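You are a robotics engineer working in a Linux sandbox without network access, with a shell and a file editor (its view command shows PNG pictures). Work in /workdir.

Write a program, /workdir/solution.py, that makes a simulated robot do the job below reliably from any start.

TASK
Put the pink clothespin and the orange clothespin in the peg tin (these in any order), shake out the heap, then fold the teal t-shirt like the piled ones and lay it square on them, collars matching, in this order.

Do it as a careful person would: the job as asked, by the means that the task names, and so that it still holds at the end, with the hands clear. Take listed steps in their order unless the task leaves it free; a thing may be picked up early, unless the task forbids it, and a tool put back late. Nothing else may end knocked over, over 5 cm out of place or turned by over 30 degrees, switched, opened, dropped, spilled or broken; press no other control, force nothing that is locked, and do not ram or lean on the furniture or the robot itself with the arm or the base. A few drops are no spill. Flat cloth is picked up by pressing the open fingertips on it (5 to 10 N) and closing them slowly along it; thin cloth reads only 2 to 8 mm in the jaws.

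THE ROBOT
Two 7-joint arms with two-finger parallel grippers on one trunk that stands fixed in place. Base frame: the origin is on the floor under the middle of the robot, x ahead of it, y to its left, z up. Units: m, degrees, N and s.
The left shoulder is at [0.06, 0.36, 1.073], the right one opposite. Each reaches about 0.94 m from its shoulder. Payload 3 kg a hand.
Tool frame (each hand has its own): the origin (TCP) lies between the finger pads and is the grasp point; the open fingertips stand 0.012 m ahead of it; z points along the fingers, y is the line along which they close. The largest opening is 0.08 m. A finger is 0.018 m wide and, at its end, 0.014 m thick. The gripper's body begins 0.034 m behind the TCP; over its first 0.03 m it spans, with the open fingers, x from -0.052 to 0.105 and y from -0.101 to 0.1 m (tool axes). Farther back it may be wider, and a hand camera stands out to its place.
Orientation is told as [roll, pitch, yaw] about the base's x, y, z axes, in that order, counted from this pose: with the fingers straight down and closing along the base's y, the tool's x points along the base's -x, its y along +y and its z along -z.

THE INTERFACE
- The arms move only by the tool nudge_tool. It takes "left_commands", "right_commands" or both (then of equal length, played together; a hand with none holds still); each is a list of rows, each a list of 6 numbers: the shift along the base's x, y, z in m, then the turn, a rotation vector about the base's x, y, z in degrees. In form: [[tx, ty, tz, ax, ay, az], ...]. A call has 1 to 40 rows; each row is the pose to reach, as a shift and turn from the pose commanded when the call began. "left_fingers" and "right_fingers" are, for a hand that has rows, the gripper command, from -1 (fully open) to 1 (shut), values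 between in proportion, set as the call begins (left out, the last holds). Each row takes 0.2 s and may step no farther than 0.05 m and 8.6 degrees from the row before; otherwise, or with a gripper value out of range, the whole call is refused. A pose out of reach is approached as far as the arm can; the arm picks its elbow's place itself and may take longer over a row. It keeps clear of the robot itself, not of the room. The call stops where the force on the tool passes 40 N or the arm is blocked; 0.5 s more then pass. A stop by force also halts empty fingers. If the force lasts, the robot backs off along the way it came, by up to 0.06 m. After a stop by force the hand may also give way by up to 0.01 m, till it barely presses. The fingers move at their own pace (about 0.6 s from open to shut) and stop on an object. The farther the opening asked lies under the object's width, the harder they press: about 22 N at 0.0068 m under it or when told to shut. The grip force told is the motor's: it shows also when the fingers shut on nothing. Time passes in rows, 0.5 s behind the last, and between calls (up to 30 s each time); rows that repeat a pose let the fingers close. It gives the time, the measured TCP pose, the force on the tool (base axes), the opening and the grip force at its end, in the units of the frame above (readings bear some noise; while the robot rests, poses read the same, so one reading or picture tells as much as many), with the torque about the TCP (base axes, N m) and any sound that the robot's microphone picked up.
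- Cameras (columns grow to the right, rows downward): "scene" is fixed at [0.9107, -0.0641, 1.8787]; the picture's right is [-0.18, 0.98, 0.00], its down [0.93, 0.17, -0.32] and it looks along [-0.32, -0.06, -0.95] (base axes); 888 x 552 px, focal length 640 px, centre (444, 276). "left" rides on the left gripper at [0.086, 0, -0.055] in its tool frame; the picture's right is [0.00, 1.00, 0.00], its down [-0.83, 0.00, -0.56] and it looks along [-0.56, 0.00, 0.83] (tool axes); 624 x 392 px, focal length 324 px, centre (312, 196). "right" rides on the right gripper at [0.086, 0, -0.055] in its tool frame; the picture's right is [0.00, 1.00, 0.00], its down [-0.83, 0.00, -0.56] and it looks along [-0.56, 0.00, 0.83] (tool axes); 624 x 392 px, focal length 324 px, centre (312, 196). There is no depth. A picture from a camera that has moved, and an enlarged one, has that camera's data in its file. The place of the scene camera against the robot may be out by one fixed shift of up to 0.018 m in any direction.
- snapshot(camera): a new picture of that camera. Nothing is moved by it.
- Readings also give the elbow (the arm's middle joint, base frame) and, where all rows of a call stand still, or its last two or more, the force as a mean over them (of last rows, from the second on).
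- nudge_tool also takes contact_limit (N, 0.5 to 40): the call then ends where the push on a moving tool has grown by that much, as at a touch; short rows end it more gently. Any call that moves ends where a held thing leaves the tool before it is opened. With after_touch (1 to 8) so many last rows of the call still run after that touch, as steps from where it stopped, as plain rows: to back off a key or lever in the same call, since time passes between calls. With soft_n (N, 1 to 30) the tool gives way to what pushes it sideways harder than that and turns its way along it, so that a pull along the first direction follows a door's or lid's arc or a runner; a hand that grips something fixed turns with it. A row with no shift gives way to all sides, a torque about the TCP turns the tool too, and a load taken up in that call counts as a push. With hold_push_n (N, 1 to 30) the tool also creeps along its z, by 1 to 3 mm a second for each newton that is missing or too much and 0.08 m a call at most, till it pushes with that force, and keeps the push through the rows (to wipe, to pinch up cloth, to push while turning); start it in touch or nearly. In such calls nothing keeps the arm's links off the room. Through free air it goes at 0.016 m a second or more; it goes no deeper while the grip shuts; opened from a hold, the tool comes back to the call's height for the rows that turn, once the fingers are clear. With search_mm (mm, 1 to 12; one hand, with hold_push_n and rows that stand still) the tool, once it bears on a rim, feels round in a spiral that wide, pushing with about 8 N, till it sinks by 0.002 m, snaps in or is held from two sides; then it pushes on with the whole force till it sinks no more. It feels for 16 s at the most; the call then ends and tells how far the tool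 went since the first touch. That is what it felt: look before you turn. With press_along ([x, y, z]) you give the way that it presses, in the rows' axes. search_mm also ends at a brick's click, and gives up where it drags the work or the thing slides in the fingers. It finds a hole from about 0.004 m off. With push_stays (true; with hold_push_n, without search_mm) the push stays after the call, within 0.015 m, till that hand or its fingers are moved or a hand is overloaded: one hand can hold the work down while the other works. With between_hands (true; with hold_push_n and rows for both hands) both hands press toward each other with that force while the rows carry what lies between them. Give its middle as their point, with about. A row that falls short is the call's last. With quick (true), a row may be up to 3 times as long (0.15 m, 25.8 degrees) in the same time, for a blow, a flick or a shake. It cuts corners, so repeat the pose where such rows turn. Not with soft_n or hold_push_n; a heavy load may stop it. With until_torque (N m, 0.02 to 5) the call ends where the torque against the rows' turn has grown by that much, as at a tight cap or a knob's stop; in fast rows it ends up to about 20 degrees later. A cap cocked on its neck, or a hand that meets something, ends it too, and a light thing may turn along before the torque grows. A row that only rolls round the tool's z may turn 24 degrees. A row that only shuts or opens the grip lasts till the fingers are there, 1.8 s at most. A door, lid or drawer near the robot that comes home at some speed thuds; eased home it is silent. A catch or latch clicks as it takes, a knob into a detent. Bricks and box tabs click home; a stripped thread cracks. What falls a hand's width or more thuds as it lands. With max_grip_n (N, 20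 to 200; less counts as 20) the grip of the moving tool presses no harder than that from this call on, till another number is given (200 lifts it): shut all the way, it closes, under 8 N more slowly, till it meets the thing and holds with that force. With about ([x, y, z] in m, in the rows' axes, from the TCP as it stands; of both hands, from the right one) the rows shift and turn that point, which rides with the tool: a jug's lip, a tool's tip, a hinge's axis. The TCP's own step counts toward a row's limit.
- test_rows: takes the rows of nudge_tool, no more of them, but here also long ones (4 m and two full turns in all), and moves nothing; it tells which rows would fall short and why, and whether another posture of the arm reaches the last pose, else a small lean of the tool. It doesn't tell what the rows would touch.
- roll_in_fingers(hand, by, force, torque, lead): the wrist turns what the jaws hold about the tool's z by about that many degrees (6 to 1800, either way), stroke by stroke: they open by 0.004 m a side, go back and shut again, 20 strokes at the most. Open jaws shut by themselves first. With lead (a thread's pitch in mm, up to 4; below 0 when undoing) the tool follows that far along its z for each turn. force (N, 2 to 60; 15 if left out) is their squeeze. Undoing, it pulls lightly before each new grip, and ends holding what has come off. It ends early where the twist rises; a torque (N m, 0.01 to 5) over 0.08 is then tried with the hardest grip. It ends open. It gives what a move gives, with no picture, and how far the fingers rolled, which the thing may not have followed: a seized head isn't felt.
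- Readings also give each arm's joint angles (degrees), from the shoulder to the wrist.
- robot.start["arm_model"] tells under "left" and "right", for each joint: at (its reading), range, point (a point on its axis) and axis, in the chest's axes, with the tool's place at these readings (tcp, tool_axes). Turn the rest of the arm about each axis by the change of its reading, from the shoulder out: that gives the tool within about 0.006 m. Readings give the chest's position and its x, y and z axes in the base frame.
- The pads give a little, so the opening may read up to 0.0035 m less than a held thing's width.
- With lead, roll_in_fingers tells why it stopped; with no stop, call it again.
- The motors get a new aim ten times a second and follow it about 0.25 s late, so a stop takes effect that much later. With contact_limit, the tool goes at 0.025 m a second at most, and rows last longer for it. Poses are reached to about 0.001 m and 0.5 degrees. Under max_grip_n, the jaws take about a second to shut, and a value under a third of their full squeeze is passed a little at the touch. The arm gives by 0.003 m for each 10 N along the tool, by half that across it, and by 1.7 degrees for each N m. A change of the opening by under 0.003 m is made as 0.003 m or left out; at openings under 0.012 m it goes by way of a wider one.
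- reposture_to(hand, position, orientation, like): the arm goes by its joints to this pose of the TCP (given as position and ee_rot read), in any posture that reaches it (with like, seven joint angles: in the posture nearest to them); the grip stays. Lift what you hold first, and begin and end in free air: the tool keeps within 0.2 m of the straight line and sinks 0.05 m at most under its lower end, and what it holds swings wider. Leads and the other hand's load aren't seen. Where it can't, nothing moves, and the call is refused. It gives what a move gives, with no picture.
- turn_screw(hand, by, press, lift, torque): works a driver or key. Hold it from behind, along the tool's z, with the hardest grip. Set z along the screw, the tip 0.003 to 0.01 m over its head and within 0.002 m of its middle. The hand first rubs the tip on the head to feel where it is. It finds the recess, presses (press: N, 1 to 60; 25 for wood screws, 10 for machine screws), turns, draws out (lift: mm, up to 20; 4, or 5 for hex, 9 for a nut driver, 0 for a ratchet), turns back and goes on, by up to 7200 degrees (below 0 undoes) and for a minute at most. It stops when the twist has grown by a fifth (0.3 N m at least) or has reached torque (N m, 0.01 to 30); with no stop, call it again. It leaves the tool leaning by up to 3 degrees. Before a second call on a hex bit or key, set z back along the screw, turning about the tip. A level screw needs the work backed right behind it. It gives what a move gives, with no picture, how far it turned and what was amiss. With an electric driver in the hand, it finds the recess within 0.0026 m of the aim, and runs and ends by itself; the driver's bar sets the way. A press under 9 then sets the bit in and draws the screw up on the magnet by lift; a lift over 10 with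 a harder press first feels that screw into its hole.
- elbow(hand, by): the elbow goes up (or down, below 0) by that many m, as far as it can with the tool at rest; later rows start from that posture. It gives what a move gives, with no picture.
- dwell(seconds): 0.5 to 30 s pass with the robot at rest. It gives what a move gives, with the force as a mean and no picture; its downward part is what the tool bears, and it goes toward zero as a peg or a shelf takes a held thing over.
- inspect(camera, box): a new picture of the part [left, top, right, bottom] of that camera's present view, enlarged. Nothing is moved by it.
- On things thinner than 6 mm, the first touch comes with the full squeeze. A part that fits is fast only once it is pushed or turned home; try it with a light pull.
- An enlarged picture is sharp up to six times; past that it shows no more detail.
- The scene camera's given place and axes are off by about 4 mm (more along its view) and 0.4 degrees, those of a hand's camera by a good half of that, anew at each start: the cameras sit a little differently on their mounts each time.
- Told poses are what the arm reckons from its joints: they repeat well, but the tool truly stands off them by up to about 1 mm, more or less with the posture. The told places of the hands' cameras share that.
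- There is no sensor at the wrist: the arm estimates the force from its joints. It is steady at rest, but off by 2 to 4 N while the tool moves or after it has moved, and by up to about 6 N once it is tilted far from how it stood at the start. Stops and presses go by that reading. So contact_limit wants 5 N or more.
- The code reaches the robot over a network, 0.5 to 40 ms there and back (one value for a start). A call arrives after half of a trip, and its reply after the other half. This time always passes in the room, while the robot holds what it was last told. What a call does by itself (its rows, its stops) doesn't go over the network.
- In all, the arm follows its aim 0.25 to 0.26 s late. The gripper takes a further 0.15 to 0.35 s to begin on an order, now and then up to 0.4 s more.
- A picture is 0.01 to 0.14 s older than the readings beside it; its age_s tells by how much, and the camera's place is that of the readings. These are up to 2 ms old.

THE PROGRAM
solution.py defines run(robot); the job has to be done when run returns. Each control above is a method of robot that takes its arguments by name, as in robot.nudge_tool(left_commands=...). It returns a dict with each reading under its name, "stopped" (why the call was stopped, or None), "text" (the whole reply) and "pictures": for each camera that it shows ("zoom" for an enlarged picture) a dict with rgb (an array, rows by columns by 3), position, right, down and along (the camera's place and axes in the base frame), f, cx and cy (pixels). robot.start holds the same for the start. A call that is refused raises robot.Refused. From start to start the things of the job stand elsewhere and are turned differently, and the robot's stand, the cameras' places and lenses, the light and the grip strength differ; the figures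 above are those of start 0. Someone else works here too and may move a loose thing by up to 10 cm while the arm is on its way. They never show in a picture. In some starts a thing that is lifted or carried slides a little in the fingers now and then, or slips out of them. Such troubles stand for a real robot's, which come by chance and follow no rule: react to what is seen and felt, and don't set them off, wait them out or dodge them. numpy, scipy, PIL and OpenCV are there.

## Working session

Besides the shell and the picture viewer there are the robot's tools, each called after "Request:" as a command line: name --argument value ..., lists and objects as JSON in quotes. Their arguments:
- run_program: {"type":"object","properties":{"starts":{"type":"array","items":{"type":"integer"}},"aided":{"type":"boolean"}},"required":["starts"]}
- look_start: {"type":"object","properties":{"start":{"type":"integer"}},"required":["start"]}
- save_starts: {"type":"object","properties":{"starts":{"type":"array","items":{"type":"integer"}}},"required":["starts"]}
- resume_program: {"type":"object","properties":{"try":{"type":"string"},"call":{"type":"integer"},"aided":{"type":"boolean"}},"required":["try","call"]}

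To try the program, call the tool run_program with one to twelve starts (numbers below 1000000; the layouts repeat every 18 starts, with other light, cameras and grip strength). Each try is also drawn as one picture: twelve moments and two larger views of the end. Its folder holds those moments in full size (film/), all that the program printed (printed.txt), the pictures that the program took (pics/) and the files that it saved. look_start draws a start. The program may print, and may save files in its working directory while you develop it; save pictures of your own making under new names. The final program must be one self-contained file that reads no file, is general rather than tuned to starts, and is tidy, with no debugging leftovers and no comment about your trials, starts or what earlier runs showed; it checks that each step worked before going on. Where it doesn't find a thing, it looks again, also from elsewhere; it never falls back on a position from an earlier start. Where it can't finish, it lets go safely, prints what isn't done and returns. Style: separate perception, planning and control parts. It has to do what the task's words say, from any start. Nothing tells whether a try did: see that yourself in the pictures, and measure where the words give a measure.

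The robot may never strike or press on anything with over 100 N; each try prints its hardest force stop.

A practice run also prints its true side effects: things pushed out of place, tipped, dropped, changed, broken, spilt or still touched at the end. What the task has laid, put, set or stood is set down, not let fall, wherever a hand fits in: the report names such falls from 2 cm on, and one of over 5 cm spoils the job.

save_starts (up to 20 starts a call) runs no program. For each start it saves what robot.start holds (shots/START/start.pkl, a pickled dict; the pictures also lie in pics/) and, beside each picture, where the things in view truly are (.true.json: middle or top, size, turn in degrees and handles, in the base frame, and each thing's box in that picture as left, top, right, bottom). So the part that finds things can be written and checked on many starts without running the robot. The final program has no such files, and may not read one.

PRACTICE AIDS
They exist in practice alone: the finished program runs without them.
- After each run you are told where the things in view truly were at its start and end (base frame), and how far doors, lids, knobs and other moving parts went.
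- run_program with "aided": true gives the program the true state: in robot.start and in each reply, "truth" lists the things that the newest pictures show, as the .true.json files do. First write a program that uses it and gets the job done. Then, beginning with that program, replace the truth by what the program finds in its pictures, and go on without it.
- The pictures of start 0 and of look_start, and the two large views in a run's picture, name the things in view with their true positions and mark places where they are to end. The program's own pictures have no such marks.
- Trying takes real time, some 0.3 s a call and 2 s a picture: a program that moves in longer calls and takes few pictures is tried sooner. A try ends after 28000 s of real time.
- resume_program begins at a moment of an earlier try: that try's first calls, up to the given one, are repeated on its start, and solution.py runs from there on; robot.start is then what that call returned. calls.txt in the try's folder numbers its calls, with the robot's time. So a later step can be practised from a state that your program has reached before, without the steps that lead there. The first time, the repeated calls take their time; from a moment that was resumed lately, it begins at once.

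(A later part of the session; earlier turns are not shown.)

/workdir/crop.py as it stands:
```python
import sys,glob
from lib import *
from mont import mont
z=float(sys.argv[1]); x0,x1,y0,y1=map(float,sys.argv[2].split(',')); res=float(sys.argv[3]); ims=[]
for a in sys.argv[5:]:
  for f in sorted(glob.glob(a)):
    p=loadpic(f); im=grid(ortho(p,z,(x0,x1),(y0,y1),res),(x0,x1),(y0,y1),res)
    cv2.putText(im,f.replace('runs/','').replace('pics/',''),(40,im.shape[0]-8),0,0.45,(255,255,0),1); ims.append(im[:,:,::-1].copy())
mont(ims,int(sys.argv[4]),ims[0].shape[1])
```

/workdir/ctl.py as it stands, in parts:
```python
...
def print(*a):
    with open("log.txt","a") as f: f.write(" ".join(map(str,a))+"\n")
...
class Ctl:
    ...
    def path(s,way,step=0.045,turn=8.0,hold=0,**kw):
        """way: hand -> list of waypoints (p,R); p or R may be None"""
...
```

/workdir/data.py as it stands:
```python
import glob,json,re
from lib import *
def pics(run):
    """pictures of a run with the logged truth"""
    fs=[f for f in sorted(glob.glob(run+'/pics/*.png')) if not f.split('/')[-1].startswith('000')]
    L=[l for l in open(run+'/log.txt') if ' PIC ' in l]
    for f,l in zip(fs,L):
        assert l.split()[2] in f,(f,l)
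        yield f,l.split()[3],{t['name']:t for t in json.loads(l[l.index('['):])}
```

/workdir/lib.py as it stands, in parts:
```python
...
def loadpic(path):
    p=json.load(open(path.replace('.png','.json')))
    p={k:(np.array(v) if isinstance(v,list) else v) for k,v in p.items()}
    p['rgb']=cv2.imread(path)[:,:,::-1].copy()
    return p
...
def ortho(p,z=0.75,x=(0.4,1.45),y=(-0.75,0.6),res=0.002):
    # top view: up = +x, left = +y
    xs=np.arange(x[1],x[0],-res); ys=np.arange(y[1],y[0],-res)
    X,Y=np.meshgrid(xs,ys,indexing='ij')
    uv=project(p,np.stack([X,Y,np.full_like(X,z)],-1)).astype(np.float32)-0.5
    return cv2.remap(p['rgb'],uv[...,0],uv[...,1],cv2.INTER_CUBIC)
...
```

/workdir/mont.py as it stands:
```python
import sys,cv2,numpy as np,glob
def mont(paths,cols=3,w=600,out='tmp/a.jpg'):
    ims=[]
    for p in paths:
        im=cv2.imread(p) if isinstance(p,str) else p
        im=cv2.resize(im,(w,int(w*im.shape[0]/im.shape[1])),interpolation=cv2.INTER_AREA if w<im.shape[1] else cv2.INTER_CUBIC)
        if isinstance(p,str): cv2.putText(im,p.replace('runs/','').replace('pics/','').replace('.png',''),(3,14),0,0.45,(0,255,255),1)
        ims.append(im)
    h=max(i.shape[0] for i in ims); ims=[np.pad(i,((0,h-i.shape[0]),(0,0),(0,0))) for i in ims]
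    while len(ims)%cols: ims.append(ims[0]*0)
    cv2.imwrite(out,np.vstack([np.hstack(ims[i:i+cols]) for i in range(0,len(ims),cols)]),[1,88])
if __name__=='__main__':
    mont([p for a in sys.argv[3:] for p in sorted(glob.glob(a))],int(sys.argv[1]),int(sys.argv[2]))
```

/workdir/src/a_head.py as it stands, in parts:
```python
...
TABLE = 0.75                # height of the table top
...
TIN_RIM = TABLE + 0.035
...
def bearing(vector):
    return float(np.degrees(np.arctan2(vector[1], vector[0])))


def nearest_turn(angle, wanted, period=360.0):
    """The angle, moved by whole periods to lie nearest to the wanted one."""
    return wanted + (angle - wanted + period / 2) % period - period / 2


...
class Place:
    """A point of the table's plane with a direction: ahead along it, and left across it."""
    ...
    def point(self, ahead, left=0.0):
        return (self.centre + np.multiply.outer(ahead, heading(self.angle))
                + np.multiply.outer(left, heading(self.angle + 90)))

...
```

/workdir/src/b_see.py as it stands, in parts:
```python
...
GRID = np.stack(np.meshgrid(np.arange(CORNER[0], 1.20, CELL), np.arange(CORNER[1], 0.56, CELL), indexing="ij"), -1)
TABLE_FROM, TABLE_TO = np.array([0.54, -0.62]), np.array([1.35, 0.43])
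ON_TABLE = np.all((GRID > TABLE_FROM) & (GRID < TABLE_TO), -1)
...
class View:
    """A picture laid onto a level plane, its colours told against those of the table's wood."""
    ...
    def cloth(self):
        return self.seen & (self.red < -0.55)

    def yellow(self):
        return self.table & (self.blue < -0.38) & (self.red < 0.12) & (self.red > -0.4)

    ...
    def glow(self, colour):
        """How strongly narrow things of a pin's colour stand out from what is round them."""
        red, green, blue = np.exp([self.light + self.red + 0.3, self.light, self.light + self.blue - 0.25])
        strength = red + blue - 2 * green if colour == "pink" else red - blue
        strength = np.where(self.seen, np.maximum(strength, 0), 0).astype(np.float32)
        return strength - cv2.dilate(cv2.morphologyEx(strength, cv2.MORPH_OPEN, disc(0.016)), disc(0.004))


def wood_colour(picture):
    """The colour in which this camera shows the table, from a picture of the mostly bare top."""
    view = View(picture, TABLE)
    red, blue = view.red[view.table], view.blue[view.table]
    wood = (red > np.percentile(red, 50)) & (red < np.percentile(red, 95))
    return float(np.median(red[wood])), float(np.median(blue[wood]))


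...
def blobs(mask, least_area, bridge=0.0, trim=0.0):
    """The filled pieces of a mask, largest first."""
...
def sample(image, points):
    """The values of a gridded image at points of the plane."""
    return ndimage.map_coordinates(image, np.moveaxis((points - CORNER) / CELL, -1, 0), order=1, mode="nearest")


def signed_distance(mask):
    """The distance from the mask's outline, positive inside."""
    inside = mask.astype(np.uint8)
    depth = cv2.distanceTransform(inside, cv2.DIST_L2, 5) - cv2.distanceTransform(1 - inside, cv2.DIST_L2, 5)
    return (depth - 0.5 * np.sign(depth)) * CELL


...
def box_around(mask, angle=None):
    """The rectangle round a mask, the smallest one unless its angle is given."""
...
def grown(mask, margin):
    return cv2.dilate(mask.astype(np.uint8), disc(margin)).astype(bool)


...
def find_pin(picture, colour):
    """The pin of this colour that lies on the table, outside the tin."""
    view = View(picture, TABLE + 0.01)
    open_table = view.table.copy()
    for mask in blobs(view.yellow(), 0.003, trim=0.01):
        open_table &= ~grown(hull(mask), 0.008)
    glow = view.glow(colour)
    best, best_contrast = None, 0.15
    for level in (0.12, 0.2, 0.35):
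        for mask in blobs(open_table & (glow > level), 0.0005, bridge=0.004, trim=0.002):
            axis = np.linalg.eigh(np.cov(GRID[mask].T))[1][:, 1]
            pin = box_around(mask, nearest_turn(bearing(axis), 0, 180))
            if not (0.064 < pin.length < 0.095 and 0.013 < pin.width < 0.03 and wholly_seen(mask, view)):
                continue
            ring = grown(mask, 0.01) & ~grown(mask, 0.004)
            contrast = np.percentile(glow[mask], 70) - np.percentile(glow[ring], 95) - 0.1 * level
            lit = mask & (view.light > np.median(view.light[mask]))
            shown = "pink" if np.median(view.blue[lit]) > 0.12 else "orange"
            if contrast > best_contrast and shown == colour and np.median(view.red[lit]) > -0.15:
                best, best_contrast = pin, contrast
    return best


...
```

View /workdir/tmp/a.jpg

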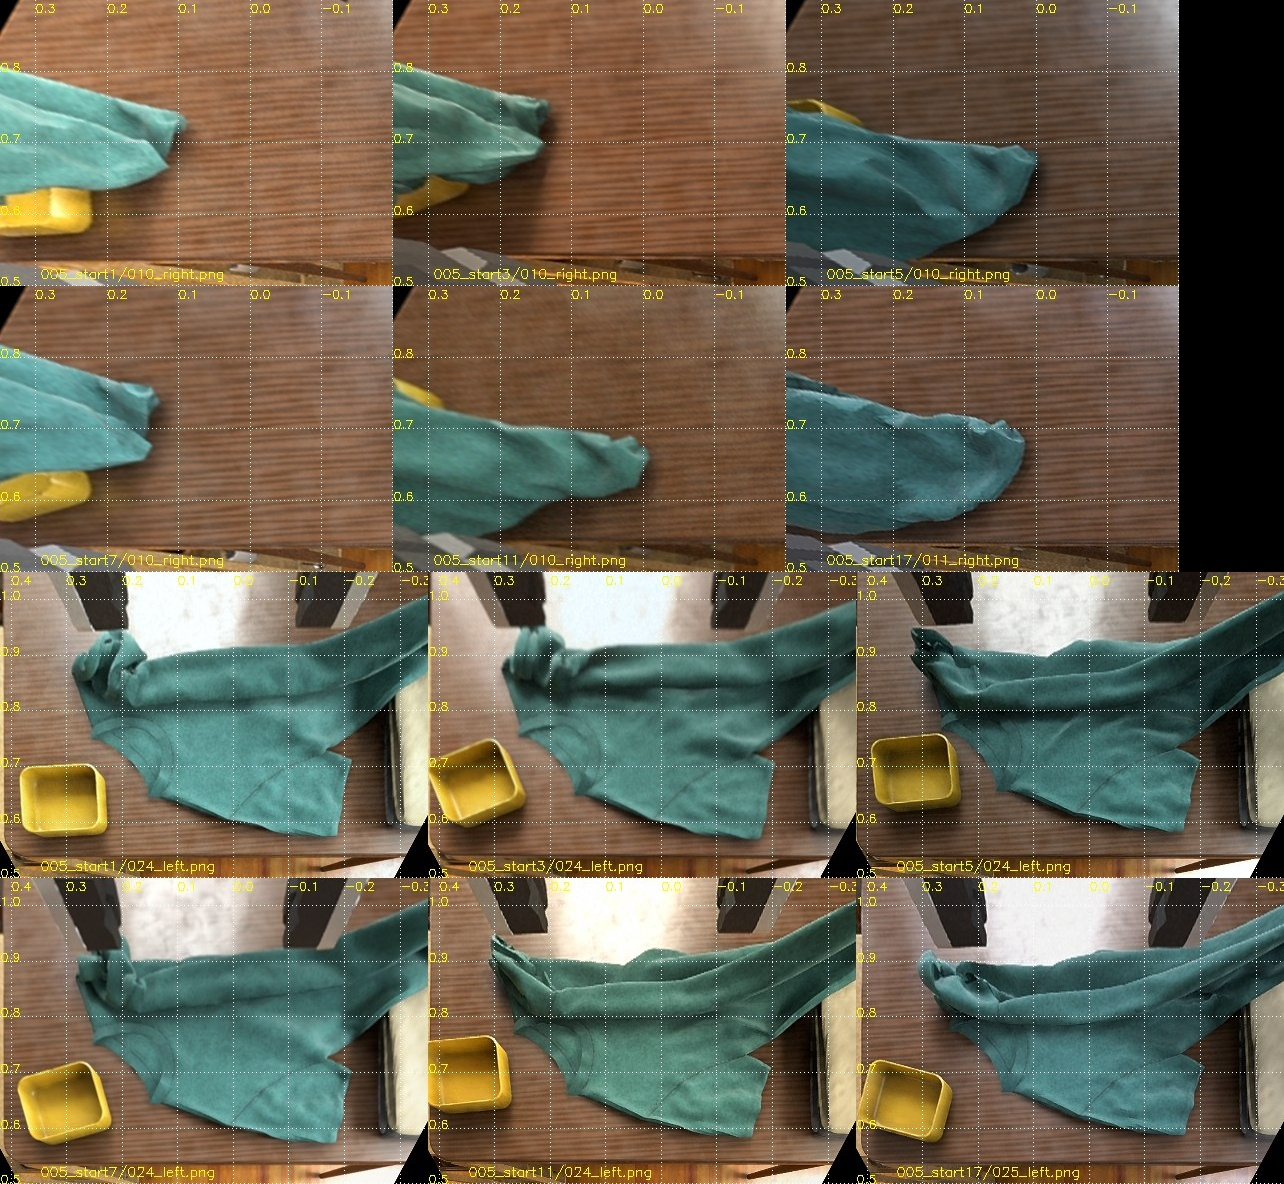

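```bash
cd /workdir; grep -A2 -E "close|try" runs/016_start7/log.txt | grep -v "^--" | cut -c1-110 | head -30; ls runs/01[0-6]_start7/pics | grep -E "png|:" | tr '\n' ' '; cat runs/016_start7/printed.txt | head -5 | cut -c1-150
```

```text
[94.8s rt139] close stop=None
     l [0.5864, -0.1597, 0.767] [-0.7, -18.1, -14.9] F [-0.4, -1.3, 8.2] gap 0.0 q [49.3, 53.0, -5.1, 89.8, -1
     r [0.8715, -0.1474, 0.7674] [0.3, 15.4, 175.0] F [-1.6, -0.7, 7.9] gap 0.0037 q [6.6, 80.3, 22.3, 39.1, -
[100.3s rt194] close stop=None
     l [0.5873, -0.16, 0.7671] [-0.5, -18.0, -14.8] F [-0.3, -0.8, 7.4] gap 0.004 q [49.3, 53.1, -5.1, 89.4, -
     r [0.8718, -0.1476, 0.7674] [0.3, 15.5, 175.0] F [-1.1, -0.8, 7.9] gap 0.0037 q [6.6, 80.4, 22.3, 39.0, -
[125.3s rt649] close stop=None
     l [0.4699, -0.0296, 0.7912] [15.0, -13.8, -92.2] F [1.4, -0.9, 0.5] gap 0.0035 q [41.3, 30.5, -0.3, 134.0
     r [0.7419, -0.0396, 0.7694] [0.0, -0.6, 90.0] F [-1.7, -0.2, 8.3] gap 0.008 q [6.6, 65.1, 28.1, 67.5, -31
[126.5s rt676] try stop=None
     l [0.4698, -0.0297, 0.791] [14.9, -13.8, -92.2] F [-0.2, 0.5, -0.1] gap 0.0035 q [41.3, 30.5, -0.4, 134.0
     r [0.7214, -0.0406, 0.8943] [0.0, -0.5, 90.1] F [0.3, -0.8, -2.0] gap 0.0073 q [2.8, 49.2, 31.9, 78.0, -2
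runs/010_start7/pics: 049_scene.png 053_scene.png 063_scene.png 065_scene.png 067_scene.png 071_left.png 072_right.png 073_scene.png runs/011_start7/pics: 000_left.png 000_right.png 000_scene.png runs/012_start7/pics: 049_scene.png 053_scene.png 064_scene.png 065_left.png 066_right.png 068_scene.png 072_left.png 073_right.png 075_scene.png 076_left.png runs/013_start7/pics: 049_scene.png 053_scene.png 062_scene.png 064_scene.png 069_left.png 070_right.png 071_scene.png 072_left.png 085_scene.png 087_scene.png 089_scene.png 091_scene.png 093_scene.png 096_scene.png 098_left.png 099_right.png 100_scene.png runs/014_start7/pics: 000_left.png 000_right.png 000_scene.png 001_scene.png 007_scene.png runs/015_start7/pics: 049_scene.png 053_scene.png 064_scene.png 066_scene.png 068_scene.png 070_scene.png 075_right.png 076_scene.png 078_right.png 083_right.png 084_scene.png 086_scene.png 088_scene.png 089_left.png 090_right.png 092_scene.png 094_scene.png 097_scene.png 099_left.png 100_right.png 101_scene.png runs/016_start7/pics: 049_scene.png 053_scene.png 068_scene.png 070_scene.png 072_scene.png 073_left.png 074_right.png 076_scene.png 080_right.png 081_scene.png 086_right.png 088_right.png 089_left.png 090_scene.png 092_scene.png 094_scene.png 095_left.png 096_right.png 098_scene.png 099_left.png 100_right.png 102_scene.png 105_scene.png 108_left.png 109_right.png 110_scene.png 
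```

```bash
cd /workdir; python crop.py 0.755 0.42,1.15,-0.62,0.35 0.0016 2 runs/016_start7/pics/053_scene.png runs/016_start7/pics/080_right.png runs/016_start7/pics/081_scene.png runs/016_start7/pics/108_left.png
```

```text
(no output)
```

View /workdir/tmp/a.jpg

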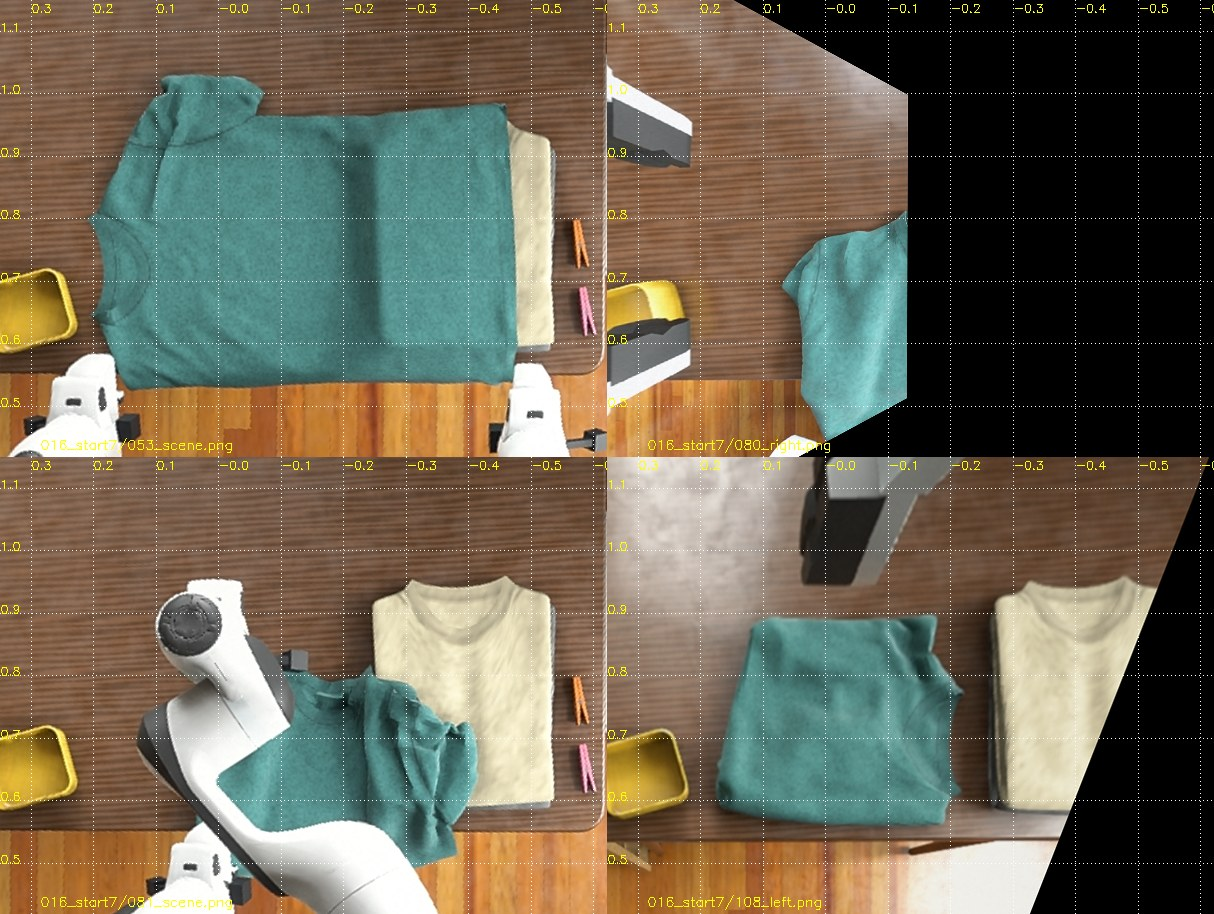

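```bash
cd /workdir; for r in 009 010; do echo == $r; sed -n '/^def run/,$p' runs/${r}_start7/solution.py | head -26; grep -h SHIRT runs/${r}_start7/log.txt runs/${r}_start7/printed.txt | head -7 | cut -c1-125; done;  grep -h SHIRT runs/008_start7/log.txt runs/008_start7/printed.txt | head -9 | cut -c1-125; cat kin.py | head -40; cat clear.py | head -30
```

```text
== 009
def run(robot):
    c=Ctl(robot)
    l,r=c.pos('left'),c.pos('right')
    c.move2([0.565,l[1],0.775],None,[0.58,r[1],0.812],None,tag='lower')
    c.move2(f=fing(0.035),tag='open')
    c.move2([0.55,l[1],0.88],None,[0.56,r[1],0.91],None,tag='up')
    K=view(c)
    hem=(K[0]+K[1])[:2]/2; n=K[4][:2]; v=(n-hem)/np.linalg.norm(n-hem); u=np.array([-v[1],v[0]])
    P={'left':np.r_[n+0.143*u-0.04*v,0.75],'right':np.r_[hem+0.143*u+0.012*v,0.789]}; print(P)
    pin2(c,P,{'left':fwd(-90,15),'right':fwd(90,15)})
    yl,yr=P['left'][1]-0.005,P['right'][1]+0.005
    def both(x,h):
        a=np.array([x,yl,0.75+h]); b=np.array([x,yr,0.785+h]); return (a,soft('left',a,-90)),(b,soft('right',b,90))
    def goto(*L,hold=0,**k):
        c.path({'left':[both(*w)[0] for w in L],'right':[both(*w)[1] for w in L]},hold=hold,tag='goto',**k)
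    goto((0.66,0.15),(0.70,0.35),(0.58,0.53))
    a,b=both(0.58,0.53)
    c.move2(a[0]+[0,0.04,0],None,b[0]-[0,0.04,0],None,contact_limit=5,tag='taut')
    d=c.pos('left')[1]-c.pos('right')[1]-0.006; yr=yl-d; print('d',d); shirt(c)
    goto((0.58,0.50),(0.74,0.33),(0.86,0.30),step=0.035); shirt(c)
    goto((0.59,0.03),(0.58,0.025),step=0.035); shirt(c)
    c.move2(f=fing(0.035),tag='open')
    goto((0.56,0.12))
    view(c)
   SHIRT [[0.556, -0.49, 0.754], [0.989, -0.445, 0.764], [0.996, 0.069, 0.751], [0.662, 0.03, 0.751]] [0.739, 0.177, 0.752] 0
   SHIRT [[0.559, -0.491, 0.752], [0.989, -0.445, 0.764], [0.996, 0.069, 0.751], [0.662, 0.03, 0.751]] [0.739, 0.177, 0.752] 
   SHIRT [[0.559, -0.491, 0.752], [0.989, -0.445, 0.764], [0.996, 0.069, 0.751], [0.662, 0.03, 0.751]] [0.739, 0.177, 0.752] 
   SHIRT [[0.559, -0.491, 0.752], [0.989, -0.445, 0.764], [0.996, 0.069, 0.751], [0.662, 0.03, 0.751]] [0.739, 0.177, 0.752] 
   SHIRT [[0.559, -0.491, 0.752], [0.989, -0.445, 0.764], [0.996, 0.069, 0.751], [0.661, 0.03, 0.751]] [0.739, 0.177, 0.752] 
== 010
def run(robot):
    c=Ctl(robot)
    l,r=c.pos('left'),c.pos('right')
    c.move2([0.565,l[1],0.775],None,[0.58,r[1],0.812],None,tag='lower')
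    c.move2(f=fing(0.035),tag='open')
    c.move2([0.55,l[1],0.88],None,[0.56,r[1],0.91],None,tag='up')
    K=shirt(c)
    hem=(K[0]+K[1])[:2]/2; n=K[4][:2]; v=(n-hem)/np.linalg.norm(n-hem); u=np.array([-v[1],v[0]])
    P={'left':np.r_[n+0.143*u-0.04*v,0.75],'right':np.r_[hem+0.143*u+0.012*v,0.789]}; print(P)
    pin2(c,P,{'left':rpy(0,0,-90),'right':rpy(0,0,90)})
    yl,yr=P['left'][1]-0.005,P['right'][1]+0.005
    def both(x,h):
        a=np.array([x,yl,0.75+h]); b=np.array([x,yr,0.785+h]); return (a,soft('left',a,-90)),(b,soft('right',b,90))
    def goto(*L,hold=0,**k):
        c.path({'left':[both(*w)[0] for w in L],'right':[both(*w)[1] for w in L]},hold=hold,tag='goto',**k)
    goto((0.66,0.15),(0.70,0.35),(0.58,0.53))
    a,b=both(0.58,0.53)
    c.move2(a[0]+[0,0.04,0],None,b[0]-[0,0.04,0],None,contact_limit=5,tag='taut')
    d=c.pos('left')[1]-c.pos('right')[1]-0.006; yr=yl-d; print('d',d); shirt(c)
    goto((0.58,0.50),(0.74,0.33),(0.86,0.30),step=0.035); shirt(c)
    goto((0.59,0.03),(0.58,0.025),step=0.035); shirt(c)
    c.move2(f=fing(0.035),tag='open')
    goto((0.56,0.12))
    view(c)
   SHIRT [[0.556, -0.49, 0.754], [0.989, -0.445, 0.764], [0.996, 0.069, 0.751], [0.662, 0.03, 0.751]] [0.739, 0.177, 0.752] 0
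   SHIRT [[0.57, -0.483, 1.218], [0.548, -0.426, 0.927], [0.637, 0.026, 0.803], [0.559, 0.042, 1.093]] [0.61, 0.187, 1.129] 0
   SHIRT [[0.837, -0.514, 0.994], [0.668, -0.453, 0.792], [0.646, -0.003, 0.751], [0.813, 0.009, 0.871]] [0.881, 0.145, 0.901
   SHIRT [[0.661, -0.514, 0.791], [0.667, -0.453, 0.791], [0.629, -0.006, 0.751], [0.755, 0.014, 0.767]] [0.717, 0.172, 0.752
   SHIRT [[0.662, -0.514, 0.791], [0.667, -0.453, 0.791], [0.627, -0.018, 0.751], [0.754, 0.009, 0.765]] [0.704, 0.16, 0.752]
   SHIRT [[0.412, -0.501, 1.344], [0.461, -0.434, 0.913], [0.492, 0.069, 0.818], [0.386, 0.032, 1.218]] [0.421, 0.181, 1.159]
   SHIRT [[0.811, -0.5, 0.933], [0.857, -0.426, 0.791], [0.755, 0.085, 0.757], [0.783, 0.033, 0.807]] [0.86, 0.178, 0.76] 0.3
   SHIRT [[0.57, -0.501, 0.808], [0.856, -0.426, 0.791], [0.751, 0.087, 0.753], [0.661, 0.03, 0.751]] [0.742, 0.18, 0.752] 0.
   SHIRT [[0.41, -0.502, 1.344], [0.476, -0.439, 0.915], [0.485, 0.07, 0.816], [0.394, 0.035, 1.215]] [0.413, 0.179, 1.157] 0
   SHIRT [[0.752, -0.5, 0.935], [1.022, -0.442, 0.76], [0.997, 0.068, 0.751], [0.728, 0.039, 0.801]] [0.767, 0.173, 0.752] 0.
   SHIRT [[0.571, -0.501, 0.807], [0.989, -0.445, 0.764], [0.996, 0.069, 0.751], [0.659, 0.032, 0.751]] [0.739, 0.177, 0.752]
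   SHIRT [[0.412, -0.502, 1.342], [0.467, -0.453, 0.91], [0.49, 0.067, 0.815], [0.388, 0.034, 1.214]] [0.405, 0.177, 1.156] 0
   SHIRT [[0.732, -0.501, 0.962], [0.869, -0.452, 0.799], [0.917, 0.046, 0.751], [0.677, 0.038, 0.837]] [0.736, 0.162, 0.778]
   SHIRT [[0.571, -0.501, 0.807], [0.869, -0.452, 0.8], [0.917, 0.046, 0.751], [0.625, 0.033, 0.751]] [0.71, 0.16, 0.752] 0.6
import numpy as np, pickle
from scipy.spatial.transform import Rotation as Rot
from scipy.optimize import least_squares
from ctl import rpy, frame
M=pickle.load(open('/workdir/shots/0/start.pkl','rb'))['arm_model']
CH=np.array([0,0,1.073])
def rod(a,t):
    K=np.array([[0,-a[2],a[1]],[a[2],0,-a[0]],[-a[1],a[0],0]]); return np.eye(3)+np.sin(t)*K+(1-np.cos(t))*K@K
def fk(h,q,full=False):
    m=M[h]; R=np.eye(3); t=np.zeros(3); pts=[]; axs=[]
    for i in range(7):
        a=np.array(m['axis'][i]); a/=np.linalg.norm(a); p=np.array(m['point'][i])
        pts.append(R@p+t+CH); axs.append(R@a)
        Ri=rod(a,np.radians(q[i]-m['at'][i])); t=t+R@(p-Ri@p); R=R@Ri
    P=R@np.array(m['tcp'])+t+CH; T=R@np.array(m['tool_axes']).T
    return (P,T,np.array(pts),np.array(axs)) if full else (P,T)
def ik(h,p,R,q0=None,it=60):
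    m=M[h]; q=np.array(m['at'] if q0 is None else q0,float); lo,hi=np.array(m['range']).T
    for _ in range(it):
        P,T,pts,axs=fk(h,q,True)
        e=np.r_[np.array(p)-P,0.3*Rot.from_matrix(R@T.T).as_rotvec()]
        if np.linalg.norm(e)<2e-4: break
        J=np.vstack([np.cross(axs,P-pts).T,0.3*axs.T])
        free=np.ones(7,bool)
        for _ in range(2):
            Jf=J*free; dq=np.degrees(Jf.T@np.linalg.solve(Jf@Jf.T+1e-4*np.eye(6),e))
            free&=~(((q>=hi-1e-6)&(dq>0))|((q<=lo+1e-6)&(dq<0)))
        dq*=min(1,10/max(1e-9,np.abs(dq).max()))
        q=np.clip(q+dq,lo,hi)
    return q,np.linalg.norm(e[:3]),np.degrees(np.linalg.norm(e[3:])/0.3)
def follow(h,way,q0=None,verbose=True):
    q=np.array(M[h]['at'] if q0 is None else q0,float)
    for p,R in way:
        P,T=fk(h,q); rv=Rot.from_matrix(R@T.T).as_rotvec(); worst=0
        for i in range(1,11):
            q,e,a=ik(h,P+(np.array(p)-P)*i/10,Rot.from_rotvec(rv*i/10).as_matrix()@T,q); worst=max(worst,e)
        if verbose: print(h,np.round(p,2),'q',np.round(q),'err %.3f %.1f worst %.3f'%(e,a,worst))
    return q
def ik3(h,p,R,q3=0,yaw=None):
    """posture with joint 3 held"""
from kin import *
def segs(h,q):
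    P,T,pts,axs=fk(h,q,True)
    return [pts[1],pts[3],pts[5],pts[6],P-0.10*T[:,2],P]
def clearance(ql,qr):
    def dense(S): return np.array([a+(b-a)*t for a,b in zip(S,S[1:]) for t in np.linspace(0,1,8)])
    A,B=dense(segs('left',ql)),dense(segs('right',qr)); D=np.linalg.norm(A[:,None]-B[None],axis=2); i,j=np.unravel_index(D.argmin(),D.shape)
    return round(D.min(),3),i//8,j//8
```

```bash
cd /workdir; python t.py 2>&1 | grep -E "^miss|^runs" | cut -c1-120 | head -20; cat > tmp/q.py <<'E'
import sys; sys.path.insert(0,'.')
from data import *
from mont import mont
exec(open('src/a_head.py').read()+open('src/b_see.py').read())
def P(run,k):
    D=list(pics(run)); f=D[k][0]; cam=f.split('_')[-1][:-4]
    p=loadpic(f); w=loadpic([d[0] for d in D if cam in d[0].split('/')[-1]][0]); 
    if cam!='scene': p['last_row']=w['last_row']=280
    p['wood']=wood_colour(w); return p,f
ims=[]
for run,k in (('runs/017_start5',12),('runs/017_start14',12),('runs/017_start3',11),('runs/017_start4',18),('runs/017_start13',18),('runs/017_start5',18)):
    p,f=P(run,k); ims.append(f)
mont(ims,3,430)
E
python tmp/q.py
```

```text
miss orange runs/017_start0/pics/061_left.png [0.78, -0.57, 0.758]
miss orange runs/017_start0/pics/064_left.png [0.78, -0.57, 0.758]
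miss tin runs/017_start13/pics/078_left.png [0.657, 0.295, 0.754]
miss orange runs/017_start14/pics/044_right.png [0.76, -0.597, 0.758]
miss orange runs/017_start14/pics/061_left.png [0.703, -0.592, 0.758]
miss orange runs/017_start14/pics/064_left.png [0.703, -0.592, 0.758]
miss orange runs/017_start17/pics/045_right.png [0.771, -0.591, 0.758]
miss tin runs/017_start3/pics/042_left.png [0.659, 0.318, 0.754]
miss tin runs/017_start3/pics/078_left.png [0.659, 0.318, 0.754]
miss tin runs/017_start4/pics/044_left.png [0.682, 0.314, 0.754]
miss tin runs/017_start4/pics/079_left.png [0.682, 0.314, 0.754]
miss orange runs/017_start5/pics/045_right.png [0.772, -0.595, 0.758]
runs/017_start5/pics/078_left.png orange [-15.  82.   5.  71.  15.] [0.682, 0.276, 0.762]
miss tin runs/017_start5/pics/078_left.png [0.679, 0.298, 0.754]
miss orange runs/017_start7/pics/061_left.png [0.824, -0.567, 0.758]
miss orange runs/017_start7/pics/064_left.png [0.824, -0.567, 0.758]
runs/017_start7/pics/101_right.png orange [-42. 508. -39.  86.  23.] [0.849, -1.118, 0.008]
```

View /workdir/tmp/a.jpg

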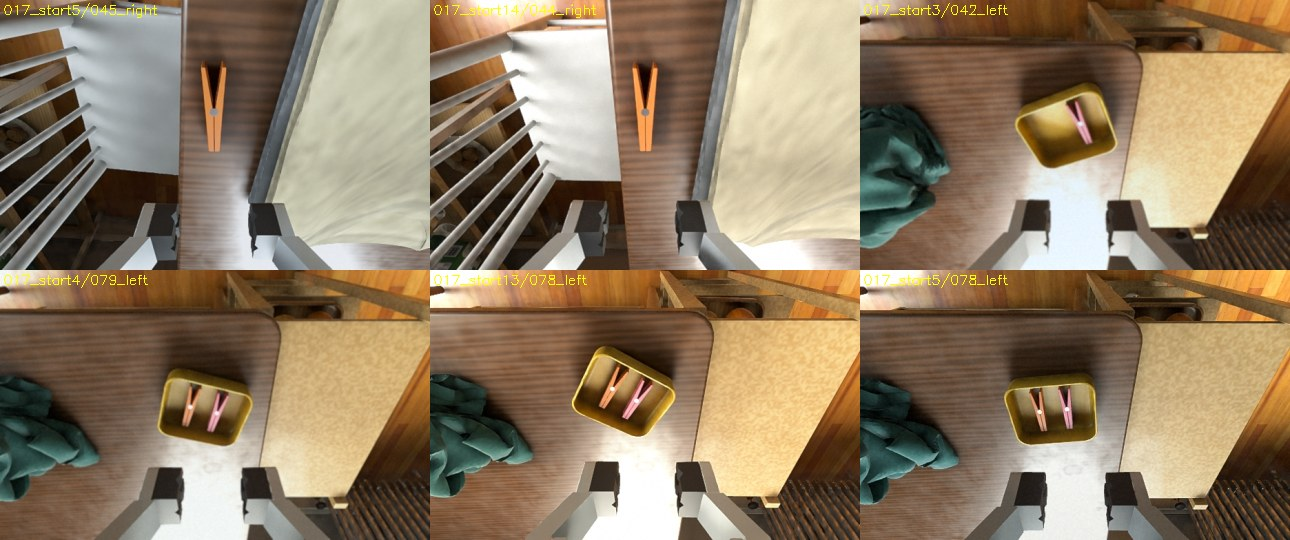

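```bash
cd /workdir; cat >> tmp/q.py <<'E'
ims=[]
for run,k in (('runs/017_start5',12),('runs/017_start14',12),('runs/017_start17',12)):
    p,f=P(run,k); v=View(p,TABLE+0.01); g=v.glow('orange')
    for level in (0.12,0.2,0.35):
        for m in blobs(v.table&(g>level),0.0005,0.004,0.002):
            b=box_around(m); ring=grown(m,0.01)&~grown(m,0.004); lit=m&(v.light>np.median(v.light[m]))
            if b.centre[1]<-0.56: print(f[-22:],level,b.centre.round(3),round(b.length,3),round(b.width,3),np.percentile(g[m],70).round(2),np.percentile(g[ring],95).round(2),np.median(v.blue[lit]).round(2),np.median(v.red[lit]).round(2),len(blobs(v.yellow(),0.003,trim=0.01)))
for run,k in (('runs/017_start3',11),('runs/017_start4',18),('runs/017_start13',18),('runs/017_start5',18)):
    p,f=P(run,k); v=View(p,TIN_RIM); s=np.s_[90:220,490:630]
    ims+= [np.dstack([v.yellow()[s]*255,np.clip(128+200*v.blue[s],0,255),np.clip(128+200*v.red[s],0,255)]).astype(np.uint8)]
mont(ims,4,300)
E
python tmp/q.py
```

```text
rt5/pics/045_right.png 0.12 [ 0.801 -0.602] 0.147 0.037 0.43 0.18 0.08 -0.06 0
rt5/pics/045_right.png 0.12 [ 0.713 -0.593] 0.051 0.029 0.15 0.14 0.01 0.0 0
rt5/pics/045_right.png 0.2 [ 0.774 -0.603] 0.084 0.035 1.12 0.14 -0.21 0.13 0
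rt5/pics/045_right.png 0.35 [ 0.776 -0.603] 0.081 0.034 1.2 0.16 -0.22 0.13 0
t14/pics/044_right.png 0.12 [ 0.787 -0.603] 0.143 0.035 0.53 0.12 0.01 -0.0 0
t14/pics/044_right.png 0.12 [ 0.762 -0.561] 0.057 0.027 0.18 0.1 0.07 -0.04 0
t14/pics/044_right.png 0.12 [ 0.694 -0.594] 0.047 0.025 0.15 0.8 0.01 0.0 0
t14/pics/044_right.png 0.2 [ 0.763 -0.604] 0.083 0.034 0.92 0.12 -0.28 0.11 0
t14/pics/044_right.png 0.35 [ 0.764 -0.603] 0.08 0.031 1.16 0.25 -0.31 0.12 0
t17/pics/045_right.png 0.12 [ 0.767 -0.584] 0.155 0.07 0.34 0.15 0.02 0.04 0
t17/pics/045_right.png 0.2 [ 0.765 -0.6  ] 0.097 0.051 1.26 0.17 -0.38 0.2 0
t17/pics/045_right.png 0.35 [ 0.775 -0.601] 0.081 0.037 1.48 0.23 -0.42 0.22 0
```

View /workdir/tmp/a.jpg

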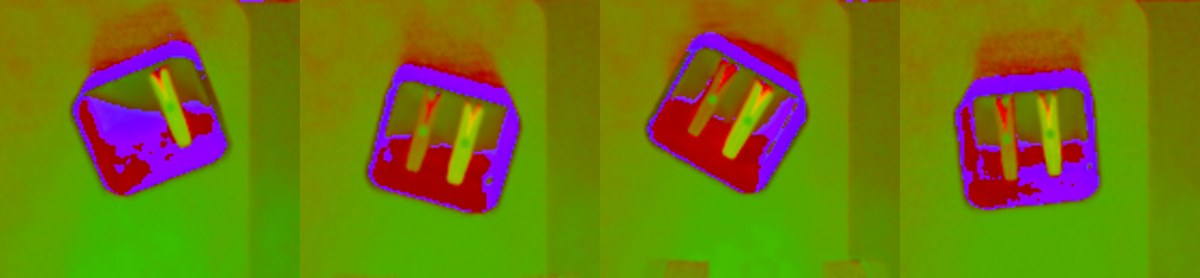

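```bash
cd /workdir; python - <<'E'
s=open('src/b_see.py').read()
s=s.replace("return self.table & (self.blue < -0.38) & (self.red < 0.12) & (self.red > -0.4)","return self.table & (self.blue < -0.38) & (self.red > -0.4) & ((self.red < 0.12) | (self.blue < -0.75))")
s=s.replace("for level in (0.12, 0.2, 0.35):","for level in (0.12, 0.2, 0.35, 0.6):")
s=s.replace("np.array([0.54, -0.62])","np.array([0.54, -0.616])")
s+='''

# Half of the shirt's outline from the back of the neck to the hem, as (ahead, left) with the collar ahead.
OUTLINE = np.array([(0.0, 0.0), (0.005, 0.04), (0.022, 0.076), (0.008, 0.09), (-0.055, 0.205), (-0.17, 0.345),
                    (-0.278, 0.275), (-0.265, 0.228), (-0.675, 0.228)])
LENGTH, HALF_WIDTH = -OUTLINE[-1, 0], OUTLINE[-1, 1]


def outline_part(side, first, last, spacing=0.008):
    """Points along the outline between two of its corners, and the outward normals there."""
    points, normals = [], []
    for start, end in zip(OUTLINE[first:last], OUTLINE[first + 1:last + 1]):
        length = np.linalg.norm(end - start)
        count = max(int(length / spacing), 1)
        points += [start + (end - start) * (index + 0.5) / count for index in range(count)]
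        normals += [np.array([end[1] - start[1], start[0] - end[0]]) / length] * count
    return np.hstack([np.array(points) * [1, side], np.array(normals) * [1, side]])


def shirt_mask(picture, height=TABLE + 0.003):
    """Where the teal cloth shows, and what the picture sees at all."""
    view = View(picture, height)
    pieces = blobs(view.cloth(), 0.002, bridge=0.002, trim=0.002)
    return np.any(pieces, 0) if pieces else np.zeros_like(view.seen), view.seen


def outline_points(mask):
    return GRID[mask & ~ndimage.binary_erosion(mask)]


def find_footprint(pictures):
    """What the shirt covers in all the pictures; one alone would add the ground hidden behind it."""
    masks, seen = zip(*(shirt_mask(picture, TABLE + 0.008) for picture in pictures))
    pieces = blobs(np.any(masks, 0) & np.all(np.array(masks) | ~np.array(seen), 0), 0.008, trim=0.004)
    return pieces[0] if pieces else None


def find_tip(mask, reach):
    """The point of the outline that sticks out farthest by a measure, and the way into the cloth from it."""
    points = outline_points(mask)
    measure = reach(points)
    tip = points[np.argmax(measure)]
    tip = points[(np.linalg.norm(points - tip, axis=1) < 0.02) & (measure > measure.max() - 0.004)].mean(0)
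    near = GRID[mask & (np.linalg.norm(GRID - tip, axis=-1) < 0.035)]
    return Place(tip, bearing(near.mean(0) - tip))


def fit_outline(mask, seen, model, angles, near=None):
    """The place of the neck that lays these outline points best on the mask's edge, and their misfit."""
    depth, unseen = signed_distance(mask), grown(~seen, 0.004).astype(np.float32)

    def misfits(points, normals, margin):
        wrong = np.stack([sample(depth, points + margin * normals) + margin,
                          sample(depth, points - margin * normals) - margin])
        return np.where(sample(unseen, points) > 0, 0.005, wrong)

    necks = outline_points(mask & seen)[::3]
    if near is not None:
        necks = necks[np.linalg.norm(necks - near, axis=1) < 0.12]
    if not len(necks):
        return None, np.inf
    guesses = []
    for angle in angles:
        turned = Place(np.zeros(2), angle)
        points, normals = turned.point(*model[::2, :2].T), turned.point(*model[::2, 2:].T)
        cost = np.minimum(abs(misfits(necks[:, None] + points, normals, 0.01)), 0.015).mean((0, 2))
        guesses.append((cost.min(), *necks[cost.argmin()], angle / 200))

    def residuals(guess):
        turned = Place(np.zeros(2), 200 * guess[2])
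        return misfits(guess[:2] + turned.point(*model[:, :2].T), turned.point(*model[:, 2:].T), 0.004).ravel()

    fits = [optimize.least_squares(residuals, guess[1:], loss="cauchy", f_scale=0.003, x_scale=0.01,
                                   diff_step=0.001) for guess in sorted(guesses)[:4]]
    best = min(fits, key=lambda fit: fit.cost)
    return Place(best.x[:2], nearest_turn(200 * best.x[2], 0)), float(np.minimum(abs(best.fun), 0.015).mean())
'''
open('src/b_see.py','w').write(s)
E
python t.py 2>&1 | grep -E "^miss|^runs|^\('tin" | cut -c1-120 | head -20
cat > tmp/q2.py <<'E'
import sys,time; sys.path.insert(0,'.')
from data import *
from mont import mont
exec(open('src/a_head.py').read()+open('src/b_see.py').read())
for run in sorted(glob.glob('runs/017_*')):
    D=list(pics(run)); ps=[]
    for f,w,T in D[1:3]:
        p=loadpic(f); p['last_row']=280; p['wood']=wood_colour(p); ps.append(p)
    m=find_footprint(ps); c=GRID[m].mean(0); t=find_tip(m,lambda P:np.linalg.norm(P-c,axis=1))
    print(run,c.round(3),t.centre.round(3),round(t.angle),round(bearing(t.centre-c)),D[0][2]['teal t-shirt']['own_corners'][2])
ims=[]
for f in glob.glob('runs/005_start*/pics/02[45]_left.png')+glob.glob('runs/006_start*/pics/02[01]_left.png')[:6]:
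    p=loadpic(f); p['last_row']=280; p['wood']=wood_colour(p)
    m,seen=shirt_mask(p); t0=time.time(); best=None
    for side in (1,-1):
        model=np.vstack([outline_part(-side,0,2),outline_part(side,0,6)])
        pl,e=fit_outline(m,seen,model,np.arange(0,360,6.))
        if best is None or e<best[1]: best=pl,e,side,model
    pl,e,side,model=best; print(f,pl.centre.round(3),round(pl.angle),round(e,4),side,round(time.time()-t0,1))
    xr,yr,res=(0.5,1.0),(-0.3,0.36),0.002
    im=ortho(p,0.753,xr,yr,res)[:,:,::-1].copy()
    for q,col in [(outline_points(m),(0,255,255)),(pl.point(*model[:,:2].T),(0,0,255))]:
        for x,y in q: cv2.circle(im,(int((yr[1]-y)/res),int((xr[1]-x)/res)),0 if col[1] else 1,col,-1)
    ims.append(im)
mont(ims,4,330)
E
python tmp/q2.py
```

```text
miss orange runs/017_start0/pics/061_left.png [0.78, -0.57, 0.758]
miss orange runs/017_start0/pics/064_left.png [0.78, -0.57, 0.758]
runs/017_start1/pics/036_left.png pink [128. -32.  -7.  73.  15.] [0.63, 0.319, 0.943]
miss orange runs/017_start14/pics/061_left.png [0.703, -0.592, 0.758]
miss orange runs/017_start14/pics/064_left.png [0.703, -0.592, 0.758]
runs/017_start17/pics/072_left.png orange [124.  -9.  -2.  87.  17.] [0.636, 0.303, 0.943]
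miss tin runs/017_start3/pics/042_left.png [0.659, 0.318, 0.754]
miss tin runs/017_start3/pics/078_left.png [0.659, 0.318, 0.754]
miss orange runs/017_start7/pics/061_left.png [0.824, -0.567, 0.758]
miss orange runs/017_start7/pics/064_left.png [0.824, -0.567, 0.758]
runs/017_start7/pics/101_right.png orange [-45. 509. -38.  80.  22.] [0.849, -1.118, 0.008]
('tin', 0) 12 miss 0 [  2.2   0.9  -0.7 138.6 120. ] [6.4 9.  1.1 1.2 1.8]
('tin', 1) 12 miss 0 [ -3.4  -0.5  -0.7 134.5 112.6] [2.4 2.4 0.9 2.5 1.3]
('tin', 4) 12 miss 0 [ -3.7  -0.1  -0.1 130.6 112.8] [3.  2.1 1.5 1.6 2.3]
('tin', 8) 12 miss 0 [ -4.   -0.7  -0.4 132.2 113.2] [3.  1.8 1.2 2.6 2.8]
('tin', 10) 12 miss 0 [ -1.8  -0.2  -0.3 132.  111.8] [2.  2.  1.2 1.8 1.2]
('tin', 11) 11 miss 1 [ -4.8  -0.2   0.1 130.1 114. ] [2.9 2.3 1.6 1.8 2.9]
('tin', 15) 12 miss 0 [ -4.1  -0.9  -0.6 131.7 112.5] [2.5 1.8 1.  2.7 2.6]
('tin', 17) 12 miss 0 [ -1.9  -0.2  -0.4 132.1 112. ] [2.  1.8 1.1 1.8 1.2]
('tin', 18) 11 miss 1 [ -4.3  -0.1   0.3 130.4 113.2] [3.2 1.9 1.5 1.9 3. ]
runs/017_start0 [ 0.727 -0.005] [ 0.648 -0.122] 60 -124 [0.638, -0.102, 0.758]
runs/017_start1 [ 0.731 -0.005] [ 0.654 -0.126] 62 -122 [0.638, -0.102, 0.758]
runs/017_start13 [ 0.743 -0.018] [0.789 0.102] -107 69 [0.822, 0.082, 0.758]
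runs/017_start14 [ 0.746 -0.018] [0.802 0.101] -114 65 [0.822, 0.082, 0.758]
runs/017_start17 [ 0.747 -0.018] [0.8 0.1] -115 66 [0.822, 0.082, 0.758]
runs/017_start2 [ 0.747 -0.014] [0.801 0.103] -109 65 [0.822, 0.082, 0.758]
runs/017_start3 [ 0.736 -0.005] [ 0.654 -0.119] 56 -126 [0.638, -0.102, 0.758]
runs/017_start4 [ 0.747 -0.018] [0.8   0.102] -114 66 [0.822, 0.082, 0.758]
runs/017_start5 [ 0.747 -0.015] [0.803 0.104] -115 65 [0.822, 0.082, 0.758]
runs/017_start7 [ 0.729 -0.003] [ 0.651 -0.121] 61 -123 [0.638, -0.102, 0.758]
runs/017_start8 [ 0.746 -0.016] [0.798 0.101] -108 66 [0.822, 0.082, 0.758]
runs/017_start9 [ 0.732 -0.004] [ 0.652 -0.119] 57 -125 [0.638, -0.102, 0.758]
runs/005_start17/pics/025_left.png [0.739 0.187] 130 0.0013 1 0.3
runs/005_start1/pics/024_left.png [0.714 0.182] 133 0.0024 1 0.2
runs/005_start7/pics/024_left.png [0.715 0.18 ] 132 0.0022 1 0.2
runs/005_start5/pics/024_left.png [0.728 0.195] 131 0.0018 1 0.2
runs/005_start3/pics/024_left.png [0.72  0.186] 131 0.0029 1 0.2
runs/005_start11/pics/024_left.png [0.732 0.197] 131 0.0015 1 0.3
runs/006_start11/pics/020_left.png [0.802 0.142] 123 0.0028 1 0.2
runs/006_start2/pics/020_left.png [ 0.877 -0.318] -163 0.0043 1 0.2
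runs/006_start17/pics/020_left.png [ 0.877 -0.347] -178 0.004 1 0.2
runs/006_start7/pics/020_left.png [ 0.802 -0.076] 174 0.004 1 0.2
runs/006_start0/pics/021_left.png [ 0.929 -0.413] -122 0.0046 1 0.2
runs/006_start3/pics/020_left.png [0.697 0.182] 131 0.0026 1 0.3
```

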